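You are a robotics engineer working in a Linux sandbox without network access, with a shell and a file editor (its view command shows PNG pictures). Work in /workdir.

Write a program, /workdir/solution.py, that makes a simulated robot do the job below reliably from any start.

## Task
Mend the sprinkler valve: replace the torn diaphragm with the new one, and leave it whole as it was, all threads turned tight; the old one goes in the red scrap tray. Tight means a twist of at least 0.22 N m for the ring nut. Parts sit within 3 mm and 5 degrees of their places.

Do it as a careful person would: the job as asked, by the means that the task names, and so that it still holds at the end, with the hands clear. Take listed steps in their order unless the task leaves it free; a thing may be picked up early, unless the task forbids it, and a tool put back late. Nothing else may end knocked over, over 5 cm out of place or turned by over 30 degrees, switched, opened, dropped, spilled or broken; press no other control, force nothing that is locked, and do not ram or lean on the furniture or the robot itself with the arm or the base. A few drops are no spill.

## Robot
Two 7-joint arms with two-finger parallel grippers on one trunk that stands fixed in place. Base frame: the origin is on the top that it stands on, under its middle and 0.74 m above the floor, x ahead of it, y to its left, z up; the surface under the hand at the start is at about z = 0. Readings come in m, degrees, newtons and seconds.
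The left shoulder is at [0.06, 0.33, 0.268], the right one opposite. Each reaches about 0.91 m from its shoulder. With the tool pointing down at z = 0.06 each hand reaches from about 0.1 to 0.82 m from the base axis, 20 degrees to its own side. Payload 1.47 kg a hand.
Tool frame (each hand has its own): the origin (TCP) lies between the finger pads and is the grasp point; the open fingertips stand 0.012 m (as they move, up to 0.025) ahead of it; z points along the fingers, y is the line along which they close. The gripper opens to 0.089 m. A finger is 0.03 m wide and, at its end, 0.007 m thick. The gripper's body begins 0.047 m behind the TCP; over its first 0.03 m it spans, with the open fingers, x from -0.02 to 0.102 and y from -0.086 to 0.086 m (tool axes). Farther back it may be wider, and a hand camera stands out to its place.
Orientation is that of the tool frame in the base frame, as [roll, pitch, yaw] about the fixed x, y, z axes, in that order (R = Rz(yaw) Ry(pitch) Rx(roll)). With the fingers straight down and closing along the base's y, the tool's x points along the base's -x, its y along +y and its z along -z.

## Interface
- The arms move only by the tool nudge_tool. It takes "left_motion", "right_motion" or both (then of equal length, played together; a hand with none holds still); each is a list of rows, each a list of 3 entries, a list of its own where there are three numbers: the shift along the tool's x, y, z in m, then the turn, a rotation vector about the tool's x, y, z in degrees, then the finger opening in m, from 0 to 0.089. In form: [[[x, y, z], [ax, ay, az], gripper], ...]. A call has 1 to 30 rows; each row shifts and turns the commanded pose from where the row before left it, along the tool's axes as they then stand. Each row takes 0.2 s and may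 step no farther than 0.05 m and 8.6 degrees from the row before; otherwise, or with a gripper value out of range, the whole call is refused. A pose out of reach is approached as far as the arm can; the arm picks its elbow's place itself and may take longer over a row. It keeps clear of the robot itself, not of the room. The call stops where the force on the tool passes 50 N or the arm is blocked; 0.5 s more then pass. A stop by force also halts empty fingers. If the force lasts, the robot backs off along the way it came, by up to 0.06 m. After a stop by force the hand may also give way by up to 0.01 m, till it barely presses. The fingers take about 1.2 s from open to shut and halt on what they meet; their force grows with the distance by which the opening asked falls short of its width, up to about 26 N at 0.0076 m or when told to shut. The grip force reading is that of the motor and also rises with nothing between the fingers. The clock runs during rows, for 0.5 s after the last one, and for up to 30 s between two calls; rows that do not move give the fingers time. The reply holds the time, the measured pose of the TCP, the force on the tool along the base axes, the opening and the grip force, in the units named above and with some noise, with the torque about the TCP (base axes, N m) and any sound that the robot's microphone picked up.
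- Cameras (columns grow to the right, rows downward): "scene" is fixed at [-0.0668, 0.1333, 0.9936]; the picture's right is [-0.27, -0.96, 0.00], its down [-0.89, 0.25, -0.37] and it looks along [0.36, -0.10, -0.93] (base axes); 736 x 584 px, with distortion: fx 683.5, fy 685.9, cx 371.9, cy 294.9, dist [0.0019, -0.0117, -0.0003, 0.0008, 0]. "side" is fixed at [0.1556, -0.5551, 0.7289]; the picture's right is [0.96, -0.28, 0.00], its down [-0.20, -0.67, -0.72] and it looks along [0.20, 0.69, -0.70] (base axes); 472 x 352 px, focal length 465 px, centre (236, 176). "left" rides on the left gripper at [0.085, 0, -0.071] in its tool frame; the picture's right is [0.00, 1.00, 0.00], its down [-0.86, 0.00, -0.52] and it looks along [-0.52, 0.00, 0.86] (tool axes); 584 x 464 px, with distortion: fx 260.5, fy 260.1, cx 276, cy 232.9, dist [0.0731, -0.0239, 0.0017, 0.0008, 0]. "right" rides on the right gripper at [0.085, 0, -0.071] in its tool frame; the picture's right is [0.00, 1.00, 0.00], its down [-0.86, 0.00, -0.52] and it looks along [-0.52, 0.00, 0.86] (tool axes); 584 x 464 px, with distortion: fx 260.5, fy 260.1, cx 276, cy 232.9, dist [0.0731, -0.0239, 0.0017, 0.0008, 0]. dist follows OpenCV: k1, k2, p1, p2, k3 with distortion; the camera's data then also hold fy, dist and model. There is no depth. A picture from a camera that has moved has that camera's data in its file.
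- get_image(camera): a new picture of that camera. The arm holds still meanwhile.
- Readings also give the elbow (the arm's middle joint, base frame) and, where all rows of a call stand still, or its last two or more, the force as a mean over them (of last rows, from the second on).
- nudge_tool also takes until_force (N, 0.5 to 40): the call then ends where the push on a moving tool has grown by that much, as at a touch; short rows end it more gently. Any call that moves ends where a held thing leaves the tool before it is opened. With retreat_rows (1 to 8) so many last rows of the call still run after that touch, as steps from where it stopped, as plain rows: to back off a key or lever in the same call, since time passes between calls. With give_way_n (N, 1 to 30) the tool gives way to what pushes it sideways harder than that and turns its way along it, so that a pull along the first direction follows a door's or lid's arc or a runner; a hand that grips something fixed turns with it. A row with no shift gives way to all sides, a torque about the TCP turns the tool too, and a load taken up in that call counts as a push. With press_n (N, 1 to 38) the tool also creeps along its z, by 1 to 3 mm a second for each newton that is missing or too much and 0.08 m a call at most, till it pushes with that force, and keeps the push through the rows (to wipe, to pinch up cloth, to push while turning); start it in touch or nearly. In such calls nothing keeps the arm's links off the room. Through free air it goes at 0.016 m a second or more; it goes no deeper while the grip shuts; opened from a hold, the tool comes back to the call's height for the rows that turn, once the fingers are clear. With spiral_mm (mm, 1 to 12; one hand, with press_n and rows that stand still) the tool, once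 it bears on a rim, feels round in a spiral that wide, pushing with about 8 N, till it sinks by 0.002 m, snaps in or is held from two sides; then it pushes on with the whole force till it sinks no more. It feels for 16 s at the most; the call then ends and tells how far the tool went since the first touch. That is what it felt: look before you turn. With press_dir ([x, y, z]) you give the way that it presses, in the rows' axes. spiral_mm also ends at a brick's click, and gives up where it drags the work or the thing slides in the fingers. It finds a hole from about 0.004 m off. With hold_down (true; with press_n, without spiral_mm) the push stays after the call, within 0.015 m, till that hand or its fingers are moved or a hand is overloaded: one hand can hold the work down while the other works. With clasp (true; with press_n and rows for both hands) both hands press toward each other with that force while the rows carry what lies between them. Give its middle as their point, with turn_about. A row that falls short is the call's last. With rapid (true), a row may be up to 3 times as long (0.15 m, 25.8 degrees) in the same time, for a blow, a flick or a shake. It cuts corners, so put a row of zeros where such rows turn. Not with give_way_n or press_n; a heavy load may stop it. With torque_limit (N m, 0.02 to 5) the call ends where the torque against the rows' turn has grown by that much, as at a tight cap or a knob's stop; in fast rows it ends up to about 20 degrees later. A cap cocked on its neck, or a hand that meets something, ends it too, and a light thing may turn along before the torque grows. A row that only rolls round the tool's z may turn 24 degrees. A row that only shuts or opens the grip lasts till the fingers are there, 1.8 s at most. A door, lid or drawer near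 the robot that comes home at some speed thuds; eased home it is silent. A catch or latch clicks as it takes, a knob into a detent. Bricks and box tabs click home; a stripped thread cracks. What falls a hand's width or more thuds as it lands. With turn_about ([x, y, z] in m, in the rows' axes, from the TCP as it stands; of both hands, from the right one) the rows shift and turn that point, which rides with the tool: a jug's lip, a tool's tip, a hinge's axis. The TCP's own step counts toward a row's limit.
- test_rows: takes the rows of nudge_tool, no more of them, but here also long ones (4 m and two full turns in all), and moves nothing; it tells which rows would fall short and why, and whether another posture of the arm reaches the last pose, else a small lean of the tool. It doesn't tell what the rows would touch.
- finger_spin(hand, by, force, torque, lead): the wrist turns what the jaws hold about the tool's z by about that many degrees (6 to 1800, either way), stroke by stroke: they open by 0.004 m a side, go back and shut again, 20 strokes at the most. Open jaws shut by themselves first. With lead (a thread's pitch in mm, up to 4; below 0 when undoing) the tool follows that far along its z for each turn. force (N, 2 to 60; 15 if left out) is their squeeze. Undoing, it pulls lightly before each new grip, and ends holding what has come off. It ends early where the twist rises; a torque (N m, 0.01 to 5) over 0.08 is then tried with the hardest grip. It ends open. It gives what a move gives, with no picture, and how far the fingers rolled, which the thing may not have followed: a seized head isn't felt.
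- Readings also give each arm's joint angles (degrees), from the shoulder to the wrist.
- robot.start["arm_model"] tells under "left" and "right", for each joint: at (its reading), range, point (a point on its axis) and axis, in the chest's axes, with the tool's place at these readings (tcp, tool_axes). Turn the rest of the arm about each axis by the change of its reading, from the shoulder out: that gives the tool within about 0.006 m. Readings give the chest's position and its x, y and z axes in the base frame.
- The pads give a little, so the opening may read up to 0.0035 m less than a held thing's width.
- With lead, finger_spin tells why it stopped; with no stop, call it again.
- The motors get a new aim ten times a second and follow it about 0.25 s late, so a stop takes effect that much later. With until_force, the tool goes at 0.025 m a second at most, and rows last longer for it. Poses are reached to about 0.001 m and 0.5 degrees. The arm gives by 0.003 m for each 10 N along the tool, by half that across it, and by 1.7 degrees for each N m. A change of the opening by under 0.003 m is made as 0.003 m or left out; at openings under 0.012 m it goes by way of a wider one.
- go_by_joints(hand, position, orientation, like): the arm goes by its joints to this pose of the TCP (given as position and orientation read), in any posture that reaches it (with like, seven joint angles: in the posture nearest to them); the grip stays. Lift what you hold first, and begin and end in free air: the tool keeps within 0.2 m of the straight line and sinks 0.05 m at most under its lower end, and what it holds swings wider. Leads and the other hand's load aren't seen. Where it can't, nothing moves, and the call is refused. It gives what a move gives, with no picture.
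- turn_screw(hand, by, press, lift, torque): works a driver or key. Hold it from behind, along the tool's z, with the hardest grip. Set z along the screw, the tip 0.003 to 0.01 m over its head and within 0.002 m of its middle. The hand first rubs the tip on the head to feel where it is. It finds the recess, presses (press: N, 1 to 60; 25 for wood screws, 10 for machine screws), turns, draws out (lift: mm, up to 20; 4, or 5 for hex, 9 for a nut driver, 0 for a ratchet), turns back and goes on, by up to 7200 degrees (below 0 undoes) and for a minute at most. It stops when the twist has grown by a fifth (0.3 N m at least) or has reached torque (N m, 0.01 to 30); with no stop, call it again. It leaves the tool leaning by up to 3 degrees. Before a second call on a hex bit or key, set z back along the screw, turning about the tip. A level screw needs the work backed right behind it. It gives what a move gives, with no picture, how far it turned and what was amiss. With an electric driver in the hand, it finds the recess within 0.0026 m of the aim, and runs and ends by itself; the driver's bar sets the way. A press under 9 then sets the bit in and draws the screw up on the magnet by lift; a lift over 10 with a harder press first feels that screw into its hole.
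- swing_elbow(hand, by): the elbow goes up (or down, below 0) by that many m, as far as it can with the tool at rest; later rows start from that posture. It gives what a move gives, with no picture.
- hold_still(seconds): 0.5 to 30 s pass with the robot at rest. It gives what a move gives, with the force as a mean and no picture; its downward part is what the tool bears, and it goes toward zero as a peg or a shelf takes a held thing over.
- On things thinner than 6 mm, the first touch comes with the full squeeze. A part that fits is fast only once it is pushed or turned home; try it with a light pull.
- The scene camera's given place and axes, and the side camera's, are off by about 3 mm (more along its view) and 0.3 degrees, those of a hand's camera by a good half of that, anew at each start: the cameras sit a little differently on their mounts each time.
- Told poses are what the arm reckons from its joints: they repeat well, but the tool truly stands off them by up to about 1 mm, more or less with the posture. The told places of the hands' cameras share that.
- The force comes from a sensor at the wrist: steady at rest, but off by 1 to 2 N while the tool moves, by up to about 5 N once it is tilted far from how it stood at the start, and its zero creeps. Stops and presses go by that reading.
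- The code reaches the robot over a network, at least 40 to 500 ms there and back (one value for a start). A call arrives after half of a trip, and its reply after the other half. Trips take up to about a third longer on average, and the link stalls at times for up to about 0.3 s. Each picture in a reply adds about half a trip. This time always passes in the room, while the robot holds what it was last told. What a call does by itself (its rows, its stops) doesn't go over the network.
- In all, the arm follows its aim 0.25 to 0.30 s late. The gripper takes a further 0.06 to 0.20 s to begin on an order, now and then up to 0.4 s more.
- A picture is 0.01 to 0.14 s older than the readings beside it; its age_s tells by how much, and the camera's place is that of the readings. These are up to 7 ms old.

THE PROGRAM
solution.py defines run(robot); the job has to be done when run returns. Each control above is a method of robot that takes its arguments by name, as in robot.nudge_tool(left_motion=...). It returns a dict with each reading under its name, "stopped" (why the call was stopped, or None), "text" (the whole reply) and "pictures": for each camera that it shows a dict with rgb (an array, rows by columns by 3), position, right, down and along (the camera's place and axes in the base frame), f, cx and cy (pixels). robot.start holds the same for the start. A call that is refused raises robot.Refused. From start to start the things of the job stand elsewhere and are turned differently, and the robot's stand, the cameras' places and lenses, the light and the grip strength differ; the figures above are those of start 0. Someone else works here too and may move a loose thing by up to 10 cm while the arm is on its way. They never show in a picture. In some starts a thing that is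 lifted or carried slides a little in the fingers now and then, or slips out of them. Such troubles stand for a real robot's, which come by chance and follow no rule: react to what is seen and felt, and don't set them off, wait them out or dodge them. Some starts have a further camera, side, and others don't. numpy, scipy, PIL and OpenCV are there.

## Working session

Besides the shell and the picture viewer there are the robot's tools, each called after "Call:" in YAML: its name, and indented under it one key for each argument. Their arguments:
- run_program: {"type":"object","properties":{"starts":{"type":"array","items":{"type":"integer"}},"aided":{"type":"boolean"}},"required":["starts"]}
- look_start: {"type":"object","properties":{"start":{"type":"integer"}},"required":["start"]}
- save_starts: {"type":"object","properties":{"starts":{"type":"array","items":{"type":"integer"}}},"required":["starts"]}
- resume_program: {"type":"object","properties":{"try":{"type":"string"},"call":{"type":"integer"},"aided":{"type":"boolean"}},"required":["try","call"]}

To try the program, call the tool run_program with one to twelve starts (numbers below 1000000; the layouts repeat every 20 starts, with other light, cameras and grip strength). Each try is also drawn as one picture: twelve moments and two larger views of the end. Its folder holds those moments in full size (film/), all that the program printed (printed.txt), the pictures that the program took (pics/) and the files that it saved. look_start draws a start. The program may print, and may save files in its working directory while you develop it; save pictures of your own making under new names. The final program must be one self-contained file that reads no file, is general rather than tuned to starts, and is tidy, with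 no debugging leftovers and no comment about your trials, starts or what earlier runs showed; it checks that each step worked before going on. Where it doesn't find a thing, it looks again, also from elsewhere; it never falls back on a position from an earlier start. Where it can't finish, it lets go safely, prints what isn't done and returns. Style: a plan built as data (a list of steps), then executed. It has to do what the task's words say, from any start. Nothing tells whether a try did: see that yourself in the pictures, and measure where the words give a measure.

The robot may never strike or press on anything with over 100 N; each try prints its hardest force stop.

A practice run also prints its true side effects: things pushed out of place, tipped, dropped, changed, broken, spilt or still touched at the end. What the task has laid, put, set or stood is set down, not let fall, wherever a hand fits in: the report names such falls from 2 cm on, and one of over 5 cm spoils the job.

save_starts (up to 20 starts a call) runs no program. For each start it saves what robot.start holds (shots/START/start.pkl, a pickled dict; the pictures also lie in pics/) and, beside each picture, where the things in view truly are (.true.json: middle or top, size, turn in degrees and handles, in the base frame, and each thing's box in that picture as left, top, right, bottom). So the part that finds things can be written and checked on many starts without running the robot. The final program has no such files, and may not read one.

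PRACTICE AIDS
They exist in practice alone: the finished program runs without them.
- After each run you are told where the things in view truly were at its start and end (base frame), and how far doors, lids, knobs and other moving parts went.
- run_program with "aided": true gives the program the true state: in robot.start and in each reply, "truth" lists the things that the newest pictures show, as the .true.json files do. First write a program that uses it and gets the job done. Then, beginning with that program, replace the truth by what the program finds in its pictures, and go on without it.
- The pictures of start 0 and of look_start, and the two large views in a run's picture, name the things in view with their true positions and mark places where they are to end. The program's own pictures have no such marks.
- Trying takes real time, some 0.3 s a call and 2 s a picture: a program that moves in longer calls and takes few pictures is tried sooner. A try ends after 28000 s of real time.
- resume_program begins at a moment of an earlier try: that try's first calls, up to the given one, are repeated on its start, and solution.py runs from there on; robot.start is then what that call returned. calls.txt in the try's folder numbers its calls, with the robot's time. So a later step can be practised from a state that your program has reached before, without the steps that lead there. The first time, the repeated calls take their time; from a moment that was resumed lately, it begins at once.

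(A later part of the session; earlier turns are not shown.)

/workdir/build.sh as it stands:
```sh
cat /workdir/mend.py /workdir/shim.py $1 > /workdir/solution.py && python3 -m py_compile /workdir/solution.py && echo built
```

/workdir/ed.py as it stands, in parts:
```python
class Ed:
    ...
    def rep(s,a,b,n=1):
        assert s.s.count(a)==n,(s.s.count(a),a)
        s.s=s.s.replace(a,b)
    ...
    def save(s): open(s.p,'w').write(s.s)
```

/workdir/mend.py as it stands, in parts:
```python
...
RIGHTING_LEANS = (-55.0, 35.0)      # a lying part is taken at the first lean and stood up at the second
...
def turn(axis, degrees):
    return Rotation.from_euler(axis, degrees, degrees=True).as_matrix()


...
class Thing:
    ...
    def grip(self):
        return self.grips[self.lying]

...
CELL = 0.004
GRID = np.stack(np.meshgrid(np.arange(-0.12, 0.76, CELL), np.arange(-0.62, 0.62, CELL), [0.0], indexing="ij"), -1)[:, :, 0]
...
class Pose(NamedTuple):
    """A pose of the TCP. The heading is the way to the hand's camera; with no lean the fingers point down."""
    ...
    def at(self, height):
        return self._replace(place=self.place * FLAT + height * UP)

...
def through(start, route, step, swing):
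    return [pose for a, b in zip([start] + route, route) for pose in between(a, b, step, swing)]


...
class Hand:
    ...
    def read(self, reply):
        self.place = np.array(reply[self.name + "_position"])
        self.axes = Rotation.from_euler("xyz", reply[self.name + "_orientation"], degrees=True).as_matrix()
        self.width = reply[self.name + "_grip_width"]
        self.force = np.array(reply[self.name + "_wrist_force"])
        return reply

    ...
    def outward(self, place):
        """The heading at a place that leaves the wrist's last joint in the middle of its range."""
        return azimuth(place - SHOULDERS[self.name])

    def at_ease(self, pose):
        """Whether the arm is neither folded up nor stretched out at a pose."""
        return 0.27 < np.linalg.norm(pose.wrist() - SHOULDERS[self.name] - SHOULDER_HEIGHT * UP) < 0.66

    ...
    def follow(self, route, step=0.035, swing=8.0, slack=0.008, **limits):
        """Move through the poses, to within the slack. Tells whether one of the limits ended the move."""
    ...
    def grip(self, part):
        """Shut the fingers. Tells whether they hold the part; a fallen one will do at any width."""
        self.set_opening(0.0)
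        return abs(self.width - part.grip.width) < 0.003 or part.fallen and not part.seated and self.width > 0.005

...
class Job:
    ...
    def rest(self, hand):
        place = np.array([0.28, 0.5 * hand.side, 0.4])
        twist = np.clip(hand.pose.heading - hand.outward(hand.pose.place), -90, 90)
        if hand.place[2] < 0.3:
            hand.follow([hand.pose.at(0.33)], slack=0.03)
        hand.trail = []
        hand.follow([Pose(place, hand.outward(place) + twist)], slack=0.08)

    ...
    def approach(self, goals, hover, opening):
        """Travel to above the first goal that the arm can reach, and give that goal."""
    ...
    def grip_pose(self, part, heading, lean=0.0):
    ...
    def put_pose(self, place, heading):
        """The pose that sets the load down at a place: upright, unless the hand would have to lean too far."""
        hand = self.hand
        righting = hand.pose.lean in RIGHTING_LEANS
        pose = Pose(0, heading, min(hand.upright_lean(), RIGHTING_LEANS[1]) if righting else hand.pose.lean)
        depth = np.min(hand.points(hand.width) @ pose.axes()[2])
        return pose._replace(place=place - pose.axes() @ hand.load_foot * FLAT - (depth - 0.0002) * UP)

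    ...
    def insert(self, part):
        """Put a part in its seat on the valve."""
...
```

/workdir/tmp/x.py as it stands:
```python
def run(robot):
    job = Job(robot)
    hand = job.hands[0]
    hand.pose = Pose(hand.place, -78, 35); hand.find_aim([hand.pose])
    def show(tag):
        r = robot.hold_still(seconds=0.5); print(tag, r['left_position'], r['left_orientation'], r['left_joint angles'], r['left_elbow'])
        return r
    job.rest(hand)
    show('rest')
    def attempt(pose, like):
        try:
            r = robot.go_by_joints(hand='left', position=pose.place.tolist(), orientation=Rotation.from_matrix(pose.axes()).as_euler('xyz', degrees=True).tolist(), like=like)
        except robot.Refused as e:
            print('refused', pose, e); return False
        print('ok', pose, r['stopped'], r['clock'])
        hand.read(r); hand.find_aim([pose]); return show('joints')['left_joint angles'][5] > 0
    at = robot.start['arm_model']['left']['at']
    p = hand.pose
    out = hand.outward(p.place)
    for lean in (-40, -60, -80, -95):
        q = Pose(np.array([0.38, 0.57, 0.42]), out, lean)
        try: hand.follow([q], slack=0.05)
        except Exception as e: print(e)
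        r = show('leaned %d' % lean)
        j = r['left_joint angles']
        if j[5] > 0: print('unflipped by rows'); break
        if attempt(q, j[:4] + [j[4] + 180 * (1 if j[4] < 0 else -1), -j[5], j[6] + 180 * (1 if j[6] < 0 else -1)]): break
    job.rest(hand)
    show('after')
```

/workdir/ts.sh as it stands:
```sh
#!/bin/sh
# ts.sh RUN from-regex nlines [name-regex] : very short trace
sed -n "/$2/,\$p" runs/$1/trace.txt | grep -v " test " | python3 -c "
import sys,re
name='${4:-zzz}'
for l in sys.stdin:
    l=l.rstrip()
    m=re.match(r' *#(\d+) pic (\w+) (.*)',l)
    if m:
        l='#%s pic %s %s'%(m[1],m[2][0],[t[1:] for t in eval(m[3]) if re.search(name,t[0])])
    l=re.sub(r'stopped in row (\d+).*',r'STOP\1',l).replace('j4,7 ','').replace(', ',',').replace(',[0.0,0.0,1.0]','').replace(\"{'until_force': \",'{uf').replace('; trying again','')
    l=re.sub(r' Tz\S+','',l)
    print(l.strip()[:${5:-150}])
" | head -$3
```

```bash
cd /workdir && python3 - <<'E'
s=open('tmp/x.py').read()
i=s.index("    for lean in (-40")
s=s[:i]+'''    def show2(): pass
    restp = Pose(p.place, out)
    q = Pose(p.place, out, -45)
    hand.follow([restp, q], slack=0.08)
    show('leaned')
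    for goal in (restp, q):
        if attempt(goal, at[:6] + [0]): break
    job.rest(hand)
    show('after')
'''
open('tmp/x.py','w').write(s)
E
cat mend.py tmp/x.py > solution.py
```

```text
(no output)
```

Call:
resume_program:
  try: "023_start2"
  call: 221

```text
start 2: the program ran to its end; ended at 389 s after 9 calls; force stops 0; side effects: none; picture: runs/027_start2/film.png
truly, at the start (base frame, m): new diaphragm middle [0.188, -0.1, 0.014], turned 41.0 degrees; valve bonnet middle [0.38, 0.12, 0.107], turned -90.0 degrees; ring nut middle [0.38, 0.12, 0.082], turned -90.0 degrees; red scrap tray top [0.325, -0.149, 0.004], turned -165.0 degrees; leaflet middle [0.624, 0.082, 0.133], turned -106.0 degrees; red scrap tray middle [0.325, -0.149, 0.013], turned -165.0 degrees
truly, at the end (base frame, m): new diaphragm middle [0.38, 0.12, 0.084], turned 67.0 degrees; valve spring middle [0.482, 0.383, 0.013], turned -113.0 degrees; valve bonnet middle [0.38, 0.344, 0.032], turned -86.0 degrees; ring nut middle [0.209, 0.031, 0.01], turned -65.0 degrees; torn diaphragm middle [0.325, -0.149, 0.018], turned -90.0 degrees; red scrap tray top [0.325, -0.149, 0.004], turned -165.0 degrees
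rest [0.2802, 0.4996, 0.3998] [-179.8, 0.0, -44.8] [65.2, 19.8, -124.3, 98.2, -163.7, -93.0, 75.4] [0.129, 0.2839, 0.5541]
leaned [0.2804, 0.5003, 0.4] [180.0, -44.9, 38.0] [83.6, 52.2, -166.0, 133.9, -134.3, -67.9, 127.0] [0.0949, 0.132, 0.4881]
refused Pose(place=array([0.279965, 0.499965, 0.399895]), heading=37.69294311451597, lean=0.0) it found no way there; nothing moved
refused Pose(place=array([0.279965, 0.499965, 0.399895]), heading=37.69294311451597, lean=-45) it found no way there; nothing moved
after [0.2798, 0.5001, 0.3999] [180.0, -0.1, 37.7] [58.5, 23.5, -122.6, 98.6, -160.2, -94.3, 152.9] [0.145, 0.2761, 0.5482]
```

```bash
cd /workdir && cp mend.py old_mend_023.py && cat ed.py && awk 'length>120{print FILENAME": "FNR": "length}' mend.py
```

```text
class Ed:
    def __init__(s,p='mend.py'): s.p=p; s.s=open(p).read()
    def rep(s,a,b,n=1):
        assert s.s.count(a)==n,(s.s.count(a),a)
        s.s=s.s.replace(a,b)
    def span(s,a,b,new):
        assert s.s.count(a)==1,(s.s.count(a),a)
        i=s.s.index(a); j=s.s.index(b,i); s.s=s.s[:i]+new+s.s[j:]
    def save(s): open(s.p,'w').write(s.s)
mend.py: 195: 121
mend.py: 319: 121
mend.py: 371: 123
```

```bash
cd /workdir && cat > e24.py <<'E'
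from ed import Ed
e=Ed()
e.rep('''    def apart(self, other):''','''    def eased(self):
        """Without a steep lean. That is made and unmade on the spot, or the wrist may flip over on the way."""
        return self._replace(lean=0.0) if self.lean == RIGHTING_LEANS[0] else self

    def apart(self, other):''')
e.rep('''        paths = []
        for route in [[goal]] + [[end._replace(place=corner), goal] for corner in corners for end in (start, goal)]:
            path = [start] + through(start, [pose.at(start.place[2]) for pose in route], 0.013, 4.0)
''','''        paths, first, last = [], start.eased(), goal.eased()
        for via in [[]] + [[end._replace(place=corner)] for corner in corners for end in (first, last)]:
            route = [pose.at(start.place[2]) for pose in (first, *via, last, goal)]
            path = [start] + through(start, route, 0.013, 4.0)
''')
e.rep('''        hand.follow([Pose(place, hand.outward(place) + twist)], slack=0.08)''',
'''        hand.follow([hand.pose.eased(), Pose(place, hand.outward(place) + twist)], slack=0.08)''')
e.rep('''if abs(grip.heading - hand.outward(grip.place)) < 60 and hand.at_ease(grip)]''','''if 15 < abs(grip.heading - hand.outward(grip.place)) < 65 and hand.at_ease(grip)]''')
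e.rep('''            stances += [(height, turn("z", angle) @ turn("y", tilt)) for angle in range(0, 360 if tilt < 180 else 1, 20)]''',
'''            angles = range(0, 360, 20) if tilt < 180 else (0,)
            stances += [(height, turn("z", angle) @ turn("y", tilt)) for angle in angles]''')
e.rep('''        for material, corners in sorted(solids, key=lambda s: (s[0] == "hole", s[1].mean(axis=0) @ (self.eye - middle))):
''','''        to_eye = self.eye - middle
        for material, corners in sorted(solids, key=lambda solid: (solid[0] == "hole", solid[1].mean(axis=0) @ to_eye)):
''')
e.rep('''GRID = np.stack(np.meshgrid(np.arange(-0.12, 0.76, CELL), np.arange(-0.62, 0.62, CELL), [0.0], indexing="ij"), -1)[:, :, 0]''',
'''GRID = np.moveaxis(np.mgrid[-0.12:0.759:CELL, -0.62:0.619:CELL, 0:1], 0, -1)[:, :, 0]''')
e.rep('''        goal = self.approach([self.grip_pose(part, np.clip(hand.pose.heading, *self.stroke))], 0.02, part.grip.opening)
''','''        goals = [self.grip_pose(part, heading) for heading in self.valve_headings(hand.pose.heading)]
        goal = self.approach(goals, 0.02, part.grip.opening)
''')
e.rep('''    def reach_into_valve(self, part):
''','''    def valve_headings(self, liked):
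        """The headings to try over the valve, where there is room for those of the stroke."""
        return np.clip(liked, *self.stroke), np.mean(self.stroke), *self.stroke

    def reach_into_valve(self, part):
''')
e.rep('''        goal = self.approach([self.put_pose(seat, np.clip(heading, *self.stroke))], 0.02, part.grip.opening)
''','''        goals = [self.put_pose(seat, heading) for heading in self.valve_headings(heading)]
        goal = self.approach(goals, 0.02, part.grip.opening)
''')
e.save()
E
python3 e24.py && python3 - <<'E'
import sys; sys.path.insert(0,'/workdir')
import numpy as np, mend, old_mend_023 as o
print(mend.GRID.shape,o.GRID.shape,np.abs(mend.GRID-o.GRID).max(), mend.GRID.dtype, mend.GRID.flags['C_CONTIGUOUS'])
E
awk 'length>120{print FILENAME": "FNR": "length}' mend.py; python3 -m pyflakes mend.py 2>&1 | head
```

```text
(220, 310, 3) (220, 310, 3) 1.1102230246251565e-15 float64 False
python3.13: No module named pyflakes
```

```bash
cd /workdir && sh build.sh inject.py
```

```text
built
```

Call:
run_program:
  starts: [2,26,28,29,31,39,7,12]
  aided: true

```text
start 2: the program ran to its end; ended at 512 s after 281 calls; force stops 0; side effects: none; picture: runs/028_start2/film.png
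truly, at the start (base frame, m): new diaphragm middle [0.188, -0.1, 0.014], turned 41.0 degrees; valve bonnet middle [0.38, 0.12, 0.107], turned -90.0 degrees; ring nut middle [0.38, 0.12, 0.082], turned -90.0 degrees; red scrap tray top [0.325, -0.149, 0.004], turned -165.0 degrees; leaflet middle [0.624, 0.082, 0.133], turned -106.0 degrees; red scrap tray middle [0.325, -0.149, 0.013], turned -165.0 degrees
truly, at the end (base frame, m): new diaphragm middle [0.38, 0.12, 0.084], turned 47.0 degrees; valve bonnet middle [0.38, 0.119, 0.107], turned -89.0 degrees; ring nut middle [0.38, 0.12, 0.082], turned 61.0 degrees; torn diaphragm middle [0.326, -0.15, 0.018], turned -94.0 degrees; red scrap tray top [0.325, -0.15, 0.004], turned -165.0 degrees; leaflet middle [0.624, 0.082, 0.133], turned -106.0 degrees; red scrap tray middle [0.325, -0.15, 0.013], turned -165.0 degrees
DROP ('insert', 'new diaphragm') at [0.2616, 0.0505, 0.0768]
DROP ('insert', 'new diaphragm') at [0.2616, 0.0502, 0.0778]
insert new diaphragm: it slipped out of the fingers; trying again
insert new diaphragm: it has to be taken anew, straight and by the main hand; trying again
DROP ('insert', 'spring') at [0.4662, 0.2481, 0.0642]
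DROP ('insert', 'spring') at [0.4662, 0.2481, 0.0642]
insert spring: it slipped out of the fingers; trying again
insert spring: it has to be taken anew, straight and by the main hand; trying again
insert spring: it has to be taken anew, straight and by the main hand; trying again
insert spring: it has to be taken anew, straight and by the main hand; trying again
The valve is mended and tight, and the torn diaphragm is in the scrap tray.

start 26: the program ran to its end; ended at 602 s after 343 calls; force stops 0; side effects: none; picture: runs/028_start26/film.png
truly, at the start (base frame, m): new diaphragm middle [0.167, -0.023, 0.014], turned 138.0 degrees; valve bonnet middle [0.33, 0.12, 0.107], turned -90.0 degrees; ring nut middle [0.33, 0.12, 0.082], turned -90.0 degrees; red scrap tray top [0.346, -0.134, 0.004], turned 97.0 degrees; leaflet middle [0.557, 0.237, 0.133], turned -94.0 degrees; red scrap tray middle [0.346, -0.134, 0.013], turned 97.0 degrees
truly, at the end (base frame, m): new diaphragm middle [0.33, 0.12, 0.084], turned 144.0 degrees; valve bonnet middle [0.331, 0.12, 0.107], turned -4.0 degrees; ring nut middle [0.33, 0.12, 0.082], turned 77.0 degrees; torn diaphragm middle [0.347, -0.135, 0.018], turned 68.0 degrees; red scrap tray top [0.346, -0.134, 0.004], turned 97.0 degrees; leaflet middle [0.557, 0.237, 0.133], turned -94.0 degrees; red scrap tray middle [0.346, -0.134, 0.013], turned 97.0 degrees
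DROP ('set_aside', 'ring nut') at [0.3301, 0.3515, 0.0549]
DROP ('set_aside', 'ring nut') at [0.33, 0.3515, 0.0548]
set aside ring nut: it slipped out of the fingers; trying again
DROP ('set_aside', 'bonnet') at [0.3874, 0.0343, 0.1213]
DROP ('set_aside', 'bonnet') at [0.3875, 0.0343, 0.1212]
set aside bonnet: it slipped out of the fingers; trying again
DROP ('set_aside', 'spring') at [0.3298, 0.1197, 0.1517]
DROP ('set_aside', 'spring') at [0.3298, 0.1197, 0.1516]
set aside spring: it slipped out of the fingers; trying again
DROP ('scrap', 'torn diaphragm') at [0.3564, -0.0998, 0.084]
DROP ('scrap', 'torn diaphragm') at [0.3564, -0.0998, 0.084]
scrap torn diaphragm: it slipped out of the fingers; trying again
scrap torn diaphragm: it is not where it was; trying again
DROP ('insert', 'new diaphragm') at [0.1748, -0.013, 0.0676]
DROP ('insert', 'new diaphragm') at [0.1748, -0.013, 0.0675]
insert new diaphragm: it slipped out of the fingers; trying again
insert new diaphragm: it has to be taken anew, straight and by the main hand; trying again
insert spring: it slipped out of the fingers; trying again
insert spring: it has to be taken anew, straight and by the main hand; trying again
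insert spring: it has to be taken anew, straight and by the main hand; trying again
insert bonnet: it has to be taken anew, straight and by the main hand; trying again
The valve is mended and tight, and the torn diaphragm is in the scrap tray.

start 28: the program ran to its end; ended at 467 s after 220 calls; force stops 0; side effects: none; picture: runs/028_start28/film.png
truly, at the start (base frame, m): new diaphragm middle [0.231, -0.328, 0.014], turned -93.0 degrees; valve bonnet middle [0.23, 0.07, 0.107], turned -90.0 degrees; ring nut middle [0.23, 0.07, 0.082], turned -90.0 degrees; red scrap tray top [0.258, -0.146, 0.004], turned -6.0 degrees; leaflet middle [0.485, 0.102, 0.133], turned -99.0 degrees; red scrap tray middle [0.258, -0.146, 0.013], turned -6.0 degrees
truly, at the end (base frame, m): new diaphragm middle [0.23, 0.07, 0.084], turned -93.0 degrees; valve bonnet middle [0.23, 0.069, 0.107], turned -91.0 degrees; ring nut middle [0.23, 0.07, 0.082], turned 91.0 degrees; torn diaphragm middle [0.259, -0.147, 0.018], turned -90.0 degrees; red scrap tray top [0.258, -0.147, 0.004], turned -6.0 degrees; leaflet middle [0.485, 0.102, 0.133], turned -99.0 degrees; red scrap tray middle [0.258, -0.147, 0.013], turned -6.0 degrees
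DROP ('screw_on', 'ring nut') at [0.1499, 0.0639, 0.1277]
DROP ('screw_on', 'ring nut') at [0.1498, 0.0639, 0.1276]
screw on ring nut: it slipped out of the fingers; trying again
screw on ring nut: it has to be taken anew, straight and by the main hand; trying again
The valve is mended and tight, and the torn diaphragm is in the scrap tray.

start 29: the program ran to its end; ended at 788 s after 390 calls; force stops 0; side effects: none; picture: runs/028_start29/film.png
truly, at the start (base frame, m): new diaphragm middle [0.171, -0.042, 0.014], turned 89.0 degrees; valve bonnet middle [0.28, 0.12, 0.107], turned -90.0 degrees; ring nut middle [0.28, 0.12, 0.082], turned -90.0 degrees; red scrap tray top [0.225, -0.16, 0.004], turned -175.0 degrees; leaflet middle [0.556, 0.007, 0.133], turned -90.0 degrees; red scrap tray middle [0.225, -0.16, 0.013], turned -175.0 degrees
truly, at the end (base frame, m): new diaphragm middle [0.28, 0.12, 0.084], turned 93.0 degrees; valve bonnet middle [0.28, 0.12, 0.107], turned -31.0 degrees; ring nut middle [0.28, 0.12, 0.082], turned 75.0 degrees; torn diaphragm middle [0.224, -0.16, 0.018], turned -85.0 degrees; red scrap tray top [0.224, -0.161, 0.004], turned -174.0 degrees; leaflet middle [0.556, 0.007, 0.133], turned -90.0 degrees; red scrap tray middle [0.224, -0.161, 0.013], turned -174.0 degrees
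DROP ('set_aside', 'ring nut') at [0.3912, 0.3207, 0.0558]
DROP ('set_aside', 'ring nut') at [0.3912, 0.3206, 0.0557]
set aside ring nut: it slipped out of the fingers; trying again
DROP ('set_aside', 'bonnet') at [0.3637, -0.0964, 0.0934]
DROP ('set_aside', 'bonnet') at [0.3637, -0.0964, 0.0933]
set aside bonnet: it slipped out of the fingers; trying again
set aside bonnet: the fingers did not get hold of it; trying again
set aside bonnet: the fingers did not get hold of it; trying again
DROP ('insert', 'new diaphragm') at [0.1738, -0.0292, 0.0676]
DROP ('insert', 'new diaphragm') at [0.1738, -0.0293, 0.0676]
insert new diaphragm: it slipped out of the fingers; trying again
insert new diaphragm: it has to be taken anew, straight and by the main hand; trying again
DROP ('insert', 'bonnet') at [0.3874, -0.0119, 0.095]
DROP ('insert', 'bonnet') at [0.3874, -0.0119, 0.0949]
insert bonnet: it slipped out of the fingers; trying again
insert bonnet: the arm did not get where it was sent; trying again
insert bonnet: it has to be taken anew, straight and by the main hand; trying again
insert bonnet: it has to be taken anew, straight and by the main hand; trying again
insert bonnet: it slipped out of the fingers; trying again
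insert bonnet: it has to be taken anew, straight and by the main hand; trying again
DROP ('screw_on', 'ring nut') at [0.3993, 0.3113, 0.0548]
DROP ('screw_on', 'ring nut') at [0.3993, 0.3113, 0.0548]
screw on ring nut: it slipped out of the fingers; trying again
screw on ring nut: it has to be taken anew, straight and by the main hand; trying again
The valve is mended and tight, and the torn diaphragm is in the scrap tray.

start 31: the program ran to its end; ended at 508 s after 252 calls; force stops 0; side effects: none; picture: runs/028_start31/film.png
truly, at the start (base frame, m): new diaphragm middle [0.221, -0.166, 0.014], turned -31.0 degrees; valve bonnet middle [0.28, 0.07, 0.107], turned -90.0 degrees; ring nut middle [0.28, 0.07, 0.082], turned -90.0 degrees; red scrap tray top [0.34, -0.2, 0.004], turned -90.0 degrees; leaflet middle [0.544, 0.144, 0.133], turned -102.0 degrees; red scrap tray middle [0.34, -0.2, 0.013], turned -90.0 degrees
truly, at the end (base frame, m): new diaphragm middle [0.28, 0.07, 0.084], turned -34.0 degrees; valve bonnet middle [0.281, 0.07, 0.107], turned -98.0 degrees; ring nut middle [0.28, 0.07, 0.082], turned 81.0 degrees; torn diaphragm middle [0.34, -0.2, 0.018], turned -99.0 degrees; red scrap tray top [0.34, -0.2, 0.004], turned -90.0 degrees; leaflet middle [0.544, 0.144, 0.133], turned -102.0 degrees; red scrap tray middle [0.34, -0.2, 0.013], turned -90.0 degrees
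scrap torn diaphragm: it slipped out of the fingers; trying again
insert bonnet: it slipped out of the fingers; trying again
insert bonnet: it has to be taken anew, straight and by the main hand; trying again
screw on ring nut: it did not sink into its seat; trying again
The valve is mended and tight, and the torn diaphragm is in the scrap tray.

start 39: the program ran to its end; ended at 609 s after 320 calls; force stops 0; side effects: none; picture: runs/028_start39/film.png
truly, at the start (base frame, m): new diaphragm middle [0.369, -0.095, 0.014], turned 77.0 degrees; valve bonnet middle [0.28, 0.07, 0.107], turned -90.0 degrees; ring nut middle [0.28, 0.07, 0.082], turned -90.0 degrees; red scrap tray top [0.172, -0.125, 0.004], turned -45.0 degrees; leaflet middle [0.538, 0.144, 0.133], turned -89.0 degrees; red scrap tray middle [0.172, -0.125, 0.013], turned -45.0 degrees
truly, at the end (base frame, m): new diaphragm middle [0.281, 0.07, 0.084], turned 76.0 degrees; valve bonnet middle [0.28, 0.07, 0.107], turned 54.0 degrees; ring nut middle [0.28, 0.07, 0.082], turned 79.0 degrees; torn diaphragm middle [0.169, -0.125, 0.018], turned -64.0 degrees; red scrap tray top [0.172, -0.125, 0.004], turned -45.0 degrees; leaflet middle [0.538, 0.144, 0.133], turned -89.0 degrees; red scrap tray middle [0.172, -0.125, 0.013], turned -45.0 degrees
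DROP ('set_aside', 'ring nut') at [0.3378, 0.2334, 0.0837]
DROP ('set_aside', 'ring nut') at [0.3378, 0.2334, 0.0837]
set aside ring nut: it slipped out of the fingers; trying again
DROP ('set_aside', 'bonnet') at [0.3155, -0.1839, 0.0925]
DROP ('set_aside', 'bonnet') at [0.3155, -0.1839, 0.0925]
set aside bonnet: it slipped out of the fingers; trying again
DROP ('scrap', 'torn diaphragm') at [0.2443, 0.0698, 0.14]
DROP ('scrap', 'torn diaphragm') at [0.2443, 0.0698, 0.1399]
scrap torn diaphragm: it slipped out of the fingers; trying again
DROP ('insert', 'bonnet') at [0.2937, 0.0708, 0.1818]
DROP ('insert', 'bonnet') at [0.2937, 0.0708, 0.1817]
insert bonnet: it slipped out of the fingers; trying again
insert bonnet: the fingers did not get hold of it; trying again
insert bonnet: the fingers did not get hold of it; trying again
insert bonnet: the fingers did not get hold of it; trying again
insert bonnet: it has to be taken anew, straight and by the main hand; trying again
insert bonnet: it has to be taken anew, straight and by the main hand; trying again
The valve is mended and tight, and the torn diaphragm is in the scrap tray.

start 7: the program ran to its end; ended at 921 s after 490 calls; force stops 0; side effects: none; picture: runs/028_start7/film.png
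truly, at the start (base frame, m): new diaphragm middle [0.245, -0.023, 0.014], turned -110.0 degrees; valve bonnet middle [0.23, 0.17, 0.107], turned -90.0 degrees; ring nut middle [0.23, 0.17, 0.082], turned -90.0 degrees; red scrap tray top [0.114, -0.119, 0.004], turned -9.0 degrees; leaflet middle [0.475, 0.085, 0.133], turned -73.0 degrees
truly, at the end (base frame, m): new diaphragm middle [0.23, 0.171, 0.084], turned -108.0 degrees; valve bonnet middle [0.231, 0.17, 0.107], turned -97.0 degrees; ring nut middle [0.23, 0.17, 0.082], turned 115.0 degrees; torn diaphragm middle [0.113, -0.118, 0.018], turned -113.0 degrees; red scrap tray top [0.114, -0.119, 0.004], turned -9.0 degrees; leaflet middle [0.475, 0.085, 0.133], turned -74.0 degrees; red scrap tray middle [0.114, -0.119, 0.013], turned -9.0 degrees
DROP ('set_aside', 'ring nut') at [0.3078, 0.3406, 0.0554]
DROP ('set_aside', 'ring nut') at [0.3078, 0.3406, 0.0554]
set aside ring nut: it slipped out of the fingers; trying again
DROP ('scrap', 'torn diaphragm') at [0.1233, -0.0327, 0.0682]
DROP ('scrap', 'torn diaphragm') at [0.1233, -0.0326, 0.0681]
scrap torn diaphragm: it slipped out of the fingers; trying again
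DROP ('insert', 'bonnet') at [0.2311, 0.1707, 0.1824]
DROP ('insert', 'bonnet') at [0.231, 0.1707, 0.1823]
insert bonnet: it slipped out of the fingers; trying again
insert bonnet: it slipped out of the fingers; trying again
DROP ('screw_on', 'ring nut') at [0.2535, 0.2165, 0.181]
DROP ('screw_on', 'ring nut') at [0.2535, 0.2165, 0.181]
screw on ring nut: it slipped out of the fingers; trying again
screw on ring nut: it has to be taken anew, straight and by the main hand; trying again
screw on ring nut: it has to be taken anew, straight and by the main hand; trying again
screw on ring nut: it has to be taken anew, straight and by the main hand; trying again
screw on ring nut: it did not sink into its seat; trying again
screw on ring nut: it did not sink into its seat; trying again
screw on ring nut: it did not sink into its seat; trying again
screw on ring nut: it did not sink into its seat; trying again
screw on ring nut: it did not sink into its seat; trying again
screw on ring nut: it did not sink into its seat; trying again
screw on ring nut: it did not sink into its seat; trying again
screw on ring nut: it did not sink into its seat; trying again
The valve is mended and tight, and the torn diaphragm is in the scrap tray.

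start 12: the program ran to its end; ended at 385 s after 333 calls; force stops 0; side effects: none; picture: runs/028_start12/film.png
truly, at the start (base frame, m): new diaphragm middle [0.327, 0.154, 0.014], turned -153.0 degrees; valve bonnet middle [0.23, 0.22, 0.107], turned -90.0 degrees; ring nut middle [0.23, 0.22, 0.082], turned -90.0 degrees; red scrap tray top [0.29, -0.05, 0.004], turned -90.0 degrees; leaflet middle [0.513, 0.301, 0.133], turned -86.0 degrees; red scrap tray middle [0.29, -0.05, 0.013], turned -90.0 degrees
truly, at the end (base frame, m): new diaphragm middle [0.327, 0.154, 0.014], turned -153.0 degrees; valve spring middle [0.283, 0.169, 0.008], turned 179.0 degrees; valve bonnet middle [0.104, 0.131, 0.032], turned -126.0 degrees; ring nut middle [0.433, -0.047, 0.01], turned 91.0 degrees; torn diaphragm middle [0.23, 0.22, 0.084], turned -90.0 degrees; red scrap tray top [0.292, -0.05, 0.004], turned -90.0 degrees; leaflet middle [0.513, 0.301, 0.133], turned -86.0 degrees; red scrap tray middle [0.292, -0.05, 0.013], turned -90.0 degrees
DROP ('set_aside', 'bonnet') at [0.1047, 0.1315, 0.0915]
DROP ('set_aside', 'bonnet') at [0.1047, 0.1315, 0.0914]
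set aside bonnet: it slipped out of the fingers; trying again
set aside bonnet: the arm did not get where it was sent; trying again
set aside bonnet: it is not where it was; trying again
DROP ('set_aside', 'spring') at [0.3216, 0.1828, 0.073]
DROP ('set_aside', 'spring') at [0.3216, 0.1828, 0.073]
set aside spring: it slipped out of the fingers; trying again
set aside spring: it is not where it was; trying again
set aside spring: the fingers did not get hold of it; trying again
set aside spring: it is not where it was; trying again
set aside spring: the fingers did not get hold of it; trying again
set aside spring: it is not where it was; trying again
set aside spring: it is not where it was; trying again
set aside spring: it is not where it was; trying again
set aside spring: it is not where it was; trying again
set aside spring: it is not where it was; trying again
set aside spring: the fingers did not get hold of it; trying again
set aside spring: it is not where it was; trying again
set aside spring: the fingers did not get hold of it; trying again
set aside spring: it is not where it was; trying again
set aside spring: the fingers did not get hold of it; trying again
set aside spring: it is not where it was; trying again
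Stopped at 'set aside spring': it is not where it was.
Not done: set aside spring, scrap torn diaphragm, insert new diaphragm, insert spring, insert bonnet, screw on ring nut, withdraw.
```

```bash
cd /workdir; sed -n "/STEP ('screw_on'/,\$p" runs/028_start7/trace.txt | grep -n "lower\|spiral\|screw on\|spot\|approach\|fit" | cut -c1-330 | tail -75 | grep -v "approach\|spot" | cut -c1-420; grep centre_on runs/028_start7/trace.txt
```

```text
104:    lower ('gap 42.8', 'xy err', [0.0, -1.1], 'foot', [0.3, 0.0, 26.1])
109:    lower ('gap -0.5', 'xy err', [0.5, -0.3], 'foot', [0.3, 0.0, 26.1])
115:screw on ring nut: it did not sink into its seat; trying again
123:    fit Q0.62 [0.2791, -0.055, 0.0] shift [-1.0, 0.4, 0.0]
134:    lower ('gap 43.4', 'xy err', [0.0, -1.1], 'foot', [0.7, 0.0, 26.1])
139:    lower ('gap -0.1', 'xy err', [-0.0, -0.2], 'foot', [0.7, 0.0, 26.1])
145:screw on ring nut: it did not sink into its seat; trying again
153:    fit Q0.61 [0.278, -0.0543, 0.0] shift [-0.9, 0.8, 0.0]
164:    lower ('gap 46.5', 'xy err', [0.0, -0.7], 'foot', [-0.5, -0.0, 26.2])
170:    lower ('gap 3.5', 'xy err', [0.8, 0.5], 'foot', [-0.5, -0.0, 26.2])
176:screw on ring nut: it did not sink into its seat; trying again
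184:    fit Q0.62 [0.2795, -0.0547, 0.0] shift [-1.0, -0.2, 0.0]
195:    lower ('gap 43.5', 'xy err', [-0.1, -1.0], 'foot', [-0.6, 0.0, 26.2])
200:    lower ('gap 0.1', 'xy err', [0.6, 0.3], 'foot', [-0.6, 0.0, 26.2])
206:screw on ring nut: it did not sink into its seat; trying again
214:    fit Q0.60 [0.2792, -0.0544, 0.0] shift [-1.2, 0.5, 0.0]
225:    lower ('gap 43.3', 'xy err', [0.9, -0.7], 'foot', [-0.0, 0.0, 26.5])
230:    lower ('gap -0.1', 'xy err', [0.4, 0.7], 'foot', [-0.0, 0.0, 26.5])
236:screw on ring nut: it did not sink into its seat; trying again
244:    fit Q0.60 [0.2793, -0.0542, 0.0] shift [-1.1, 0.5, 0.0]
255:    lower ('gap 43.5', 'xy err', [0.4, -0.2], 'foot', [0.2, -0.0, 26.0])
260:    lower ('gap -0.4', 'xy err', [0.9, -0.1], 'foot', [0.2, -0.0, 26.0])
266:screw on ring nut: it did not sink into its seat; trying again
274:    fit Q0.60 [0.2787, -0.0538, 0.0] shift [-1.3, 0.4, 0.0]
285:    lower ('gap 43.6', 'xy err', [0.0, -0.3], 'foot', [0.0, 0.0, 25.7])
290:    lower ('gap 0.2', 'xy err', [-0.1, -0.1], 'foot', [0.0, 0.0, 25.7])
296:screw on ring nut: it did not sink into its seat; trying again
304:    fit Q0.63 [0.2788, -0.0546, 0.0] shift [-0.7, 0.4, 0.0]
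315:    lower ('gap 43.2', 'xy err', [-0.0, -0.6], 'foot', [-0.4, -0.0, 26.0])
320:    lower ('gap 0.1', 'xy err', [-0.1, -0.3], 'foot', [-0.4, -0.0, 26.0])
326:screw on ring nut: it did not sink into its seat; trying again
334:    fit Q0.63 [0.2789, -0.055, 0.0] shift [-0.8, 0.5, 0.0]
345:    lower ('gap 8.0', 'xy err', [0.0, 0.6], 'foot', [0.2, -0.0, 26.7])
346:      #458 t828 l 2r {'press_n': 8, 'spiral_mm': 4} p[0.2295, 0.1705, 0.1145] w0.0588 F[1.1, 1.7, 0.2] Tz-0.04 j4,7 [170, 35] stopped in row 2 (left hand): it sank and bears again, or is held from two  ['the left tool went since the first touch: [-0.0004, -0.0004, -0.0003]']
379:    fit Q0.76 [0.2301, 0.1712, 0.0] shift [0.0, 1.0, 0.0]
STEP ('centre_on_valve', None) call 3 t 8.6
    centre_on_valve ('left', [0.2301, 0.1702, 0.0], 'cam', [1.2, 1.2, 0.0], [-156.0, 68.0])
```

```bash
cd /workdir && sh ts.sh 028_start12 "STEP ('set_aside', 'spring')" 90 spring 170 2>/dev/null
```

```text
STEP ('set_aside','spring') call 226 t 193.6
#229 t201 r 26r  p[0.2312,0.2207,0.1439] w0.0316 F[-0.2,0.2,0.3] [98,-33]  ['stops so far: 1']
approach ('right',[0.2305,0.2207,0.1093],118,45,0.0)
#230 t203 r 10r {uf5} p[0.2303,0.2209,0.1095] w0.0316 F[-0.2,0.3,0.4] [99,-31]  ['stops so far: 1']
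#231 t205 r 1r  p[0.2303,0.2209,0.1097] w0.0159 F[-0.4,0.3,0.3] [99,-31]  ['stops so far: 1']
#232 t206 r 3r {uf40} p[0.2298,0.2205,0.1247] w0.0159 F[-0.1,0.2,0.0] [99,-32]  ['stops so far: 1']
#234 t209 r 9r  p[0.3215,0.1827,0.0731] w0.0235 F[0.1,0.1,0.3] [101,-40]  ['stops so far: 1']
#235 t210 r 0r {'seconds': 0.5} p[0.3215,0.1828,0.0731] w0.0235 F[-0.1,0.3,0.2] [101,-40]  ['stops so far: 1']
#236 t211 r 1r  p[0.3216,0.1828,0.073] w0.0000 F[-0.1,0.5,0.1] [101,-40]  ['stops so far: 1']
DROP ('set_aside','spring') at [0.3216,0.1828,0.073]
#237 t213 r 1r  p[0.3215,0.1828,0.073] w0.0081 F[-0.1,0.3,0.0] [101,-40]  ['stops so far: 1']
#238 t214 r 0r {'seconds': 0.5} p[0.3215,0.1828,0.073] w0.0081 F[0.0,0.3,0.1] [101,-40]  ['stops so far: 1']
#239 t215 r 1r  p[0.3216,0.1828,0.073] w0.0000 F[0.1,0.3,0.3] [101,-40]  ['stops so far: 1']
DROP ('set_aside','spring') at [0.3216,0.1828,0.073]
set aside spring: it slipped out of the fingers
#241 t218 r 11r  p[0.3216,0.1817,0.24] w0.0887 F[-0.3,0.2,0.0] [88,-46]  ['stops so far: 1']
approach ('right',[0.3217,0.1825,0.24],118,55,0.0)
#242 pic r [([0.283,0.169,0.008],90)]
search coil [('0.71',[0.498,0.082,0.008],[-0.1,1.0,0.0]),('0.71',[0.499,0.082,0.008],[-0.1,1.0,0.0]),('0.70',[0.497,0.106,0.008],[0.0,-1.0,0.0])]
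spot ('spring',True,[0.3362,0.1668,0.0])
#244 t224 r 13r  p[0.3361,0.1664,0.0873] w0.0319 F[-0.3,0.4,0.1] [103,-1]  ['stops so far: 1']
approach ('right',[0.3362,0.1668,0.0353],73,12,0)
#245 pic r [([0.283,0.169,0.008],90)]
search coil [('0.75',[0.534,0.001,0.008],[-0.7,0.7,0.0]),('0.75',[0.515,0.018,0.008],[0.7,-0.7,0.0]),('0.74',[0.532,0.002,0.008],[-0.7,0.7,0.0])]
spot ('spring',True,[0.2861,0.1828,0.008])
set aside spring: it is not where it was
#247 t231 r 25r  p[0.2943,0.1571,0.0973] w0.0400 F[0.0,0.3,0.4] [118,74]  ['stops so far: 1']
approach ('right',[0.2936,0.157,0.032],-49,-113,32)
#248 pic r [([0.283,0.169,0.008],90)]
search coil [('0.65',[0.284,0.157,0.008],[0.0,1.0,0.0]),('0.65',[0.284,0.157,0.008],[0.0,1.0,0.0]),('0.65',[0.285,0.181,0.008],[-0.0,-1.0,0.0])]
spot ('spring',True,[0.2846,0.1811,0.008])
#249 t236 r 18r {uf5} p[0.293,0.1558,0.0448] w0.0400 F[0.3,-0.2,0.8] [119,69] STOP17
#250 t237 r 1r  p[0.293,0.1559,0.0476] w0.0400 F[0.0,0.1,0.2] [119,69]  ['stops so far: 1']
#251 t239 r 1r  p[0.2931,0.1558,0.0473] w0.0000 F[-0.1,0.1,0.4] [119,70]  ['stops so far: 1']
#252 t240 r 1r  p[0.2931,0.1558,0.0473] w0.0400 F[0.1,0.1,0.4] [119,70]  ['stops so far: 1']
#253 t242 r 5r  p[0.2929,0.1552,0.0975] w0.0400 F[0.1,0.3,0.2] [119,74]  ['stops so far: 1']
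set aside spring: the fingers did not get hold of it
#255 t245 r 11r  p[0.2862,0.1809,0.2402] w0.0884 F[-0.1,0.2,0.2] [94,119]  ['stops so far: 1']
approach ('right',[0.2854,0.1811,0.24],-49,-115,0.0)
#256 pic r [([0.283,0.169,0.008],90)]
search coil [('0.62',[0.285,0.182,0.008],[0.1,-1.0,0.0]),('0.61',[0.286,0.158,0.008],[0.0,1.0,0.0]),('0.61',[0.289,0.181,0.008],[-0.4,-0.9,0.0])]
spot ('spring',True,[0.3304,0.1716,0.008])
#258 t253 r 22r  p[0.345,0.1671,0.0912] w0.0400 F[0.3,0.3,0.3] [71,9]  ['stops so far: 1']
approach ('right',[0.3451,0.1672,0.0314],62,2,20)
#259 pic r [([0.283,0.169,0.008],90)]
search coil [('0.58',[0.212,-0.185,0.008],[1.0,-0.2,0.0]),('0.57',[0.235,-0.19,0.008],[-1.0,0.2,0.0]),('0.57',[0.236,-0.189,0.008],[-1.0,0.1,0.0])]
spot ('spring',True,[0.2865,0.1829,0.008])
set aside spring: it is not where it was
#261 t260 r 20r  p[0.2928,0.1574,0.0995] w0.0400 F[0.1,0.1,0.8] [122,-67]  ['stops so far: 1']
approach ('right',[0.2931,0.1568,0.032],129,65,-32)
#262 pic r [([0.283,0.169,0.008],90)]
search coil [('0.54',[0.281,0.159,0.008],[0.0,1.0,0.0]),('0.54',[0.282,0.183,0.008],[0.0,-1.0,0.0]),('0.51',[0.281,0.182,0.008],[0.2,-1.0,0.0])]
spot ('spring',True,[0.2815,0.1826,0.008])
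#263 t264 r 18r {uf5} p[0.2936,0.1565,0.0448] w0.0400 F[0.3,0.1,1.3] [122,-68] STOP17
#264 t265 r 1r  p[0.2934,0.1565,0.0478] w0.0400 F[0.3,0.1,0.5] [122,-68]  ['stops so far: 1']
#265 t266 r 1r  p[0.2934,0.1565,0.0477] w0.0000 F[0.1,0.0,0.4] [122,-68]  ['stops so far: 1']
#266 t268 r 1r  p[0.2933,0.1565,0.0477] w0.0400 F[0.1,0.0,0.3] [122,-68]  ['stops so far: 1']
#267 t270 r 6r  p[0.2928,0.157,0.0981] w0.0400 F[0.1,0.2,0.4] [122,-67]  ['stops so far: 1']
set aside spring: the fingers did not get hold of it
#269 t273 r 11r  p[0.2859,0.1831,0.2398] w0.0887 F[0.1,0.2,0.3] [92,-46]  ['stops so far: 1']
approach ('right',[0.2865,0.1829,0.24],129,63,0.0)
#270 pic r [([0.283,0.169,0.008],90)]
search coil [('0.69',[0.506,0.106,0.008],[0.1,-1.0,0.0]),('0.69',[0.509,0.082,0.008],[-0.1,1.0,0.0]),('0.69',[0.508,0.106,0.008],[0.0,-1.0,0.0])]
spot ('spring',True,[0.3305,0.1702,0.0])
#272 t279 r 11r  p[0.3306,0.1704,0.0883] w0.0316 F[0.1,0.2,0.4] [102,-3]  ['stops so far: 1']
approach ('right',[0.3305,0.1702,0.0353],84,22,0)
#273 pic r [([0.283,0.169,0.008],90)]
search coil [('0.68',[0.349,-0.04,0.0]),('0.65',[0.366,-0.065,0.008],[-1.0,0.1,0.0]),('0.65',[0.342,-0.062,0.008],[1.0,-0.1,0.0])]
spot ('spring',True,[0.3488,-0.0401,0.0])
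set aside spring: it is not where it was
#275 t284 r 14r  p[0.3486,-0.0403,0.0876] w0.0316 F[0.1,0.4,0.3] [141,-35]  ['stops so far: 1']
approach ('right',[0.3488,-0.0401,0.0353],84,39,0)
#276 pic r []
search coil [('0.52',[0.363,-0.115,0.008],[-1.0,0.1,0.0]),('0.52',[0.339,-0.112,0.008],[1.0,-0.1,0.0]),('0.52',[0.363,-0.116,0.008],[-1.0,0.1,0.0])]
spot ('spring',True,[0.3629,-0.1151,0.008])
set aside spring: it is not where it was
#278 t289 r 17r  p[0.3465,-0.1134,0.0879] w0.0397 F[0.0,0.1,0.3] [150,31]  ['stops so far: 1']
approach ('right',[0.347,-0.1134,0.0278],-6,-43,0)
#279 pic r []
search coil [('0.60',[0.239,0.057,0.008],[0.4,-0.9,0.0]),('0.59',[0.238,0.056,0.008],[0.5,-0.8,0.0]),('0.51',[0.244,0.038,0.008],[1.0,0.0,0.0])]
spot ('spring',True,[0.2388,0.0565,0.008])
set aside spring: it is not where it was
#281 t296 r 27r  p[0.2511,0.0319,0.09] w0.0397 F[0.0,-0.1,0.5] [149,-146]  ['stops so far: 1']
approach ('right',[0.251,0.0316,0.0295],116,54,-55.0)
#282 pic r [([0.283,0.169,0.008],90)]
search coil [('0.60',[0.285,0.158,0.008],[-0.1,1.0,0.0]),('0.60',[0.282,0.182,0.008],[0.1,-1.0,0.0]),('0.59',[0.285,0.158,0.008],[0.0,1.0,0.0])]
spot ('spring',True,[0.283,0.0172,0.008])
set aside spring: it is not where it was
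#284 t301 r 14r  p[0.2909,0.003,0.0873] w0.0397 F[-0.1,0.0,0.4] [141,-64]  ['stops so far: 1']
approach ('right',[0.2915,0.0036,0.0278],122,67,0)
```

```bash
cd /workdir && sh ts.sh 028_start7 "STEP ('insert', 'bonnet')" 52 "bonnet|spring" 150 2>/dev/null | tail -36; echo; sh ts.sh 028_start7 "#309 " 36 "bonnet|nut" 170 2>/dev/null
```

```text
#172 t326 r 0r {'seconds': 0.5} p[0.2788,-0.4995,0.4006] w0.0887 F[-0.4,-0.5,-0.5] [120,-78]
#173 t328 l 1r  p[0.2311,0.1707,0.1824] w0.0000 F[0.1,-0.2,-0.1] [161,139]
DROP ('insert','bonnet') at [0.2311,0.1707,0.1824]
#174 t329 l 1r  p[0.2311,0.1707,0.1823] w0.0082 F[0.2,0.0,-0.1] [161,139]
#175 t330 r 0r {'seconds': 0.5} p[0.2788,-0.4995,0.4006] w0.0887 F[-0.1,-0.6,-0.5] [120,-78]
#176 t332 l 1r  p[0.231,0.1707,0.1823] w0.0000 F[0.1,0.0,0.0] [161,139]
DROP ('insert','bonnet') at [0.231,0.1707,0.1823]
insert bonnet: it slipped out of the fingers
#178 t334 l 6r  p[0.2301,0.1702,0.1791] w0.0415 F[0.3,-0.2,0.0] [162,139]
approach ('left',[0.2301,0.1702,0.138],68,111,0.0)
#179 t337 l 12r {uf5} p[0.2302,0.1705,0.1383] w0.0422 F[0.8,-0.6,0.2] [167,139]
#180 t339 l 1r  p[0.2296,0.1699,0.138] w0.0235 F[0.6,0.0,-0.1] [167,139]
#181 t340 l 3r {uf40} p[0.23,0.1705,0.1533] w0.0235 F[0.1,-0.3,-0.9] [165,139]
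#183 t342 l 6r  p[0.2298,0.1696,0.183] w0.0000 F[0.1,-0.1,-0.1] [161,139] STOP4
#184 t342 l 1r  p[0.2297,0.1696,0.1833] w0.0000 F[0.1,-0.2,-0.3] [161,139]
insert bonnet: it slipped out of the fingers
#186 t345 l 6r  p[0.2298,0.1696,0.1801] w0.0422 F[0.1,-0.2,0.1] [162,139]
approach ('left',[0.2301,0.1702,0.138],68,111,0.0)
#187 t348 l 12r {uf5} p[0.2301,0.1708,0.1379] w0.0422 F[0.1,-0.3,-0.1] [167,139]
#188 t350 l 1r  p[0.2302,0.1707,0.1382] w0.0241 F[0.4,-0.4,0.2] [167,139]
#189 t351 l 4r {uf40} p[0.2299,0.1704,0.1537] w0.0241 F[0.1,-0.3,-1.0] [165,139]
#191 t353 l 6r  p[0.2303,0.1706,0.1825] w0.0241 F[0.2,-0.2,-1.0] [162,139]
approach ('left',[0.2303,0.1708,0.1384],68,111,0.0)
#192 t357 l 20r {uf4} p[0.2303,0.171,0.1378] w0.0241 F[-0.1,-0.3,0.2] [167,139] STOP19
lower ('gap -0.6','xy err',[-0.0,0.2],'foot',[-0.6,0.0,63.2])
#193 t359 l 1r  p[0.2303,0.171,0.1378] w0.0422 F[0.1,-0.2,-0.1] [167,139]
#194 t360 l 4r  p[0.2298,0.1712,0.1836] w0.0422 F[0.3,-0.1,0.0] [162,139]
STEP ('screw_on','ring nut') call 194 t 360.1
#196 t365 l 19r  p[0.3555,0.407,0.0831] w0.0748 F[0.0,-0.3,-0.1] [156,99]
approach ('left',[0.3559,0.4064,0.0263],68,54,0)
#197 pic l [([0.229,0.167,0.109],16)]
search grey [('0.82',[0.356,0.406,0.0],[0.0,-0.0,1.0]),('0.10',[0.354,0.238,0.0],[0.0,-0.0,1.0])]
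spot ('ring nut',True,[0.3563,0.406,0.0])
#198 t369 l 16r {uf5} p[0.3563,0.4061,0.0265] w0.0748 F[0.2,-0.3,-0.2] [156,104]
#199 pic l [([0.229,0.167,0.109],16)]
fit Q0.65 [0.3561,0.405,0.0] shift [-0.2,-1.0,0.0]

#309 t570 l 6r {'torque_limit': 1.0} p[0.2786,-0.0547,0.0259] w0.0748 F[0.1,0.0,-0.4] [134,-83]
#310 t572 l 1r  p[0.2785,-0.0547,0.026] w0.0585 F[0.1,-0.1,-0.1] [134,-83]
#311 t573 l 1r  p[0.2785,-0.0547,0.0259] w0.0748 F[0.1,-0.2,-0.2] [134,-83]
#312 t575 l 6r {'torque_limit': 1.0} p[0.2789,-0.0551,0.0264] w0.0748 F[0.5,-0.3,-0.3] [133,-3]
#313 t577 l 1r  p[0.2788,-0.0554,0.0262] w0.0588 F[0.2,-0.1,-0.1] [133,-3]
#314 t578 l 3r {uf40} p[0.2788,-0.0549,0.0415] w0.0588 F[0.3,0.0,-0.6] [133,-1]
#316 t583 l 22r  p[0.2311,0.1697,0.1818] w0.0588 F[0.4,0.0,-0.5] [161,34]
approach ('left',[0.2305,0.1699,0.1064],-38,5,0.0)
#317 t586 l 26r {uf4} p[0.2305,0.1692,0.1529] w0.0588 F[-0.2,-0.7,0.8] [165,34] STOP9
#318 t587 l 20r {uf4} p[0.2305,0.1692,0.1529] w0.0588 F[-0.5,-0.6,0.8] [165,33] STOP3
lower ('gap 46.5','xy err',[0.0,-0.7],'foot',[-0.5,-0.0,26.2])
#319 t588 l 2r  p[0.2313,0.1676,0.1523] w0.0588 F[-3.1,-3.4,11.4] [165,33]
#321 t594 l 23r  p[0.2803,-0.0558,0.0521] w0.0588 F[0.1,0.1,-0.4] [132,1]
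approach ('left',[0.2804,-0.0563,0.0264],-38,22,0.0)
#322 t596 l 26r {uf4} p[0.2809,-0.0558,0.0299] w0.0588 F[0.1,-0.2,0.1] [132,-2] STOP10
#323 t598 l 19r {uf4} p[0.2812,-0.0558,0.0299] w0.0588 F[0.1,0.2,0.4] [132,-2] STOP5
lower ('gap 3.5','xy err',[0.8,0.5],'foot',[-0.5,-0.0,26.2])
#324 t599 l 1r  p[0.2812,-0.0558,0.0298] w0.0748 F[0.1,0.0,-0.2] [132,-2]
#325 t600 l 3r  p[0.2807,-0.0557,0.0751] w0.0748 F[-0.2,-0.2,-0.2] [132,5]
#326 pic l [([0.229,0.167,0.109],15),([0.281,-0.056,0.01],0)]
search grey [('0.79',[0.281,-0.055,0.0])]
spot ('ring nut',True,[0.2806,-0.0546,0.0])
screw on ring nut: it did not sink into its seat
#328 t602 l 6r  p[0.2806,-0.0549,0.0825] w0.0748 F[0.2,-0.1,-0.3] [132,6]
approach ('left',[0.2806,-0.0546,0.0263],-38,22,0)
#329 pic l [([0.229,0.167,0.109],15),([0.281,-0.056,0.01],0)]
search grey [('0.82',[0.28,-0.055,0.0])]
spot ('ring nut',True,[0.2804,-0.0546,0.0])
#330 t607 l 16r {uf5} p[0.2806,-0.0544,0.0257] w0.0748 F[-0.1,-0.2,-0.2] [132,-2]
#331 pic l [([0.229,0.167,0.109],15),([0.281,-0.056,0.01],0)]
fit Q0.62 [0.2795,-0.0547,0.0] shift [-1.0,-0.2,0.0]
#333 t609 l 6r {'torque_limit': 1.0} p[0.2801,-0.0542,0.0257] w0.0748 F[0.2,-0.1,-0.4] [134,-83]
#334 t611 l 1r  p[0.2805,-0.0543,0.0259] w0.0588 F[0.2,0.0,-0.1] [134,-83]
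#335 t612 l 1r  p[0.2805,-0.0543,0.0258] w0.0748 F[0.0,-0.1,-0.2] [134,-83]
#336 t614 l 6r {'torque_limit': 1.0} p[0.281,-0.0545,0.0261] w0.0748 F[0.2,-0.1,-0.1] [133,-3]
#337 t616 l 1r  p[0.2811,-0.0545,0.0262] w0.0588 F[0.1,0.0,0.2] [133,-3]
```

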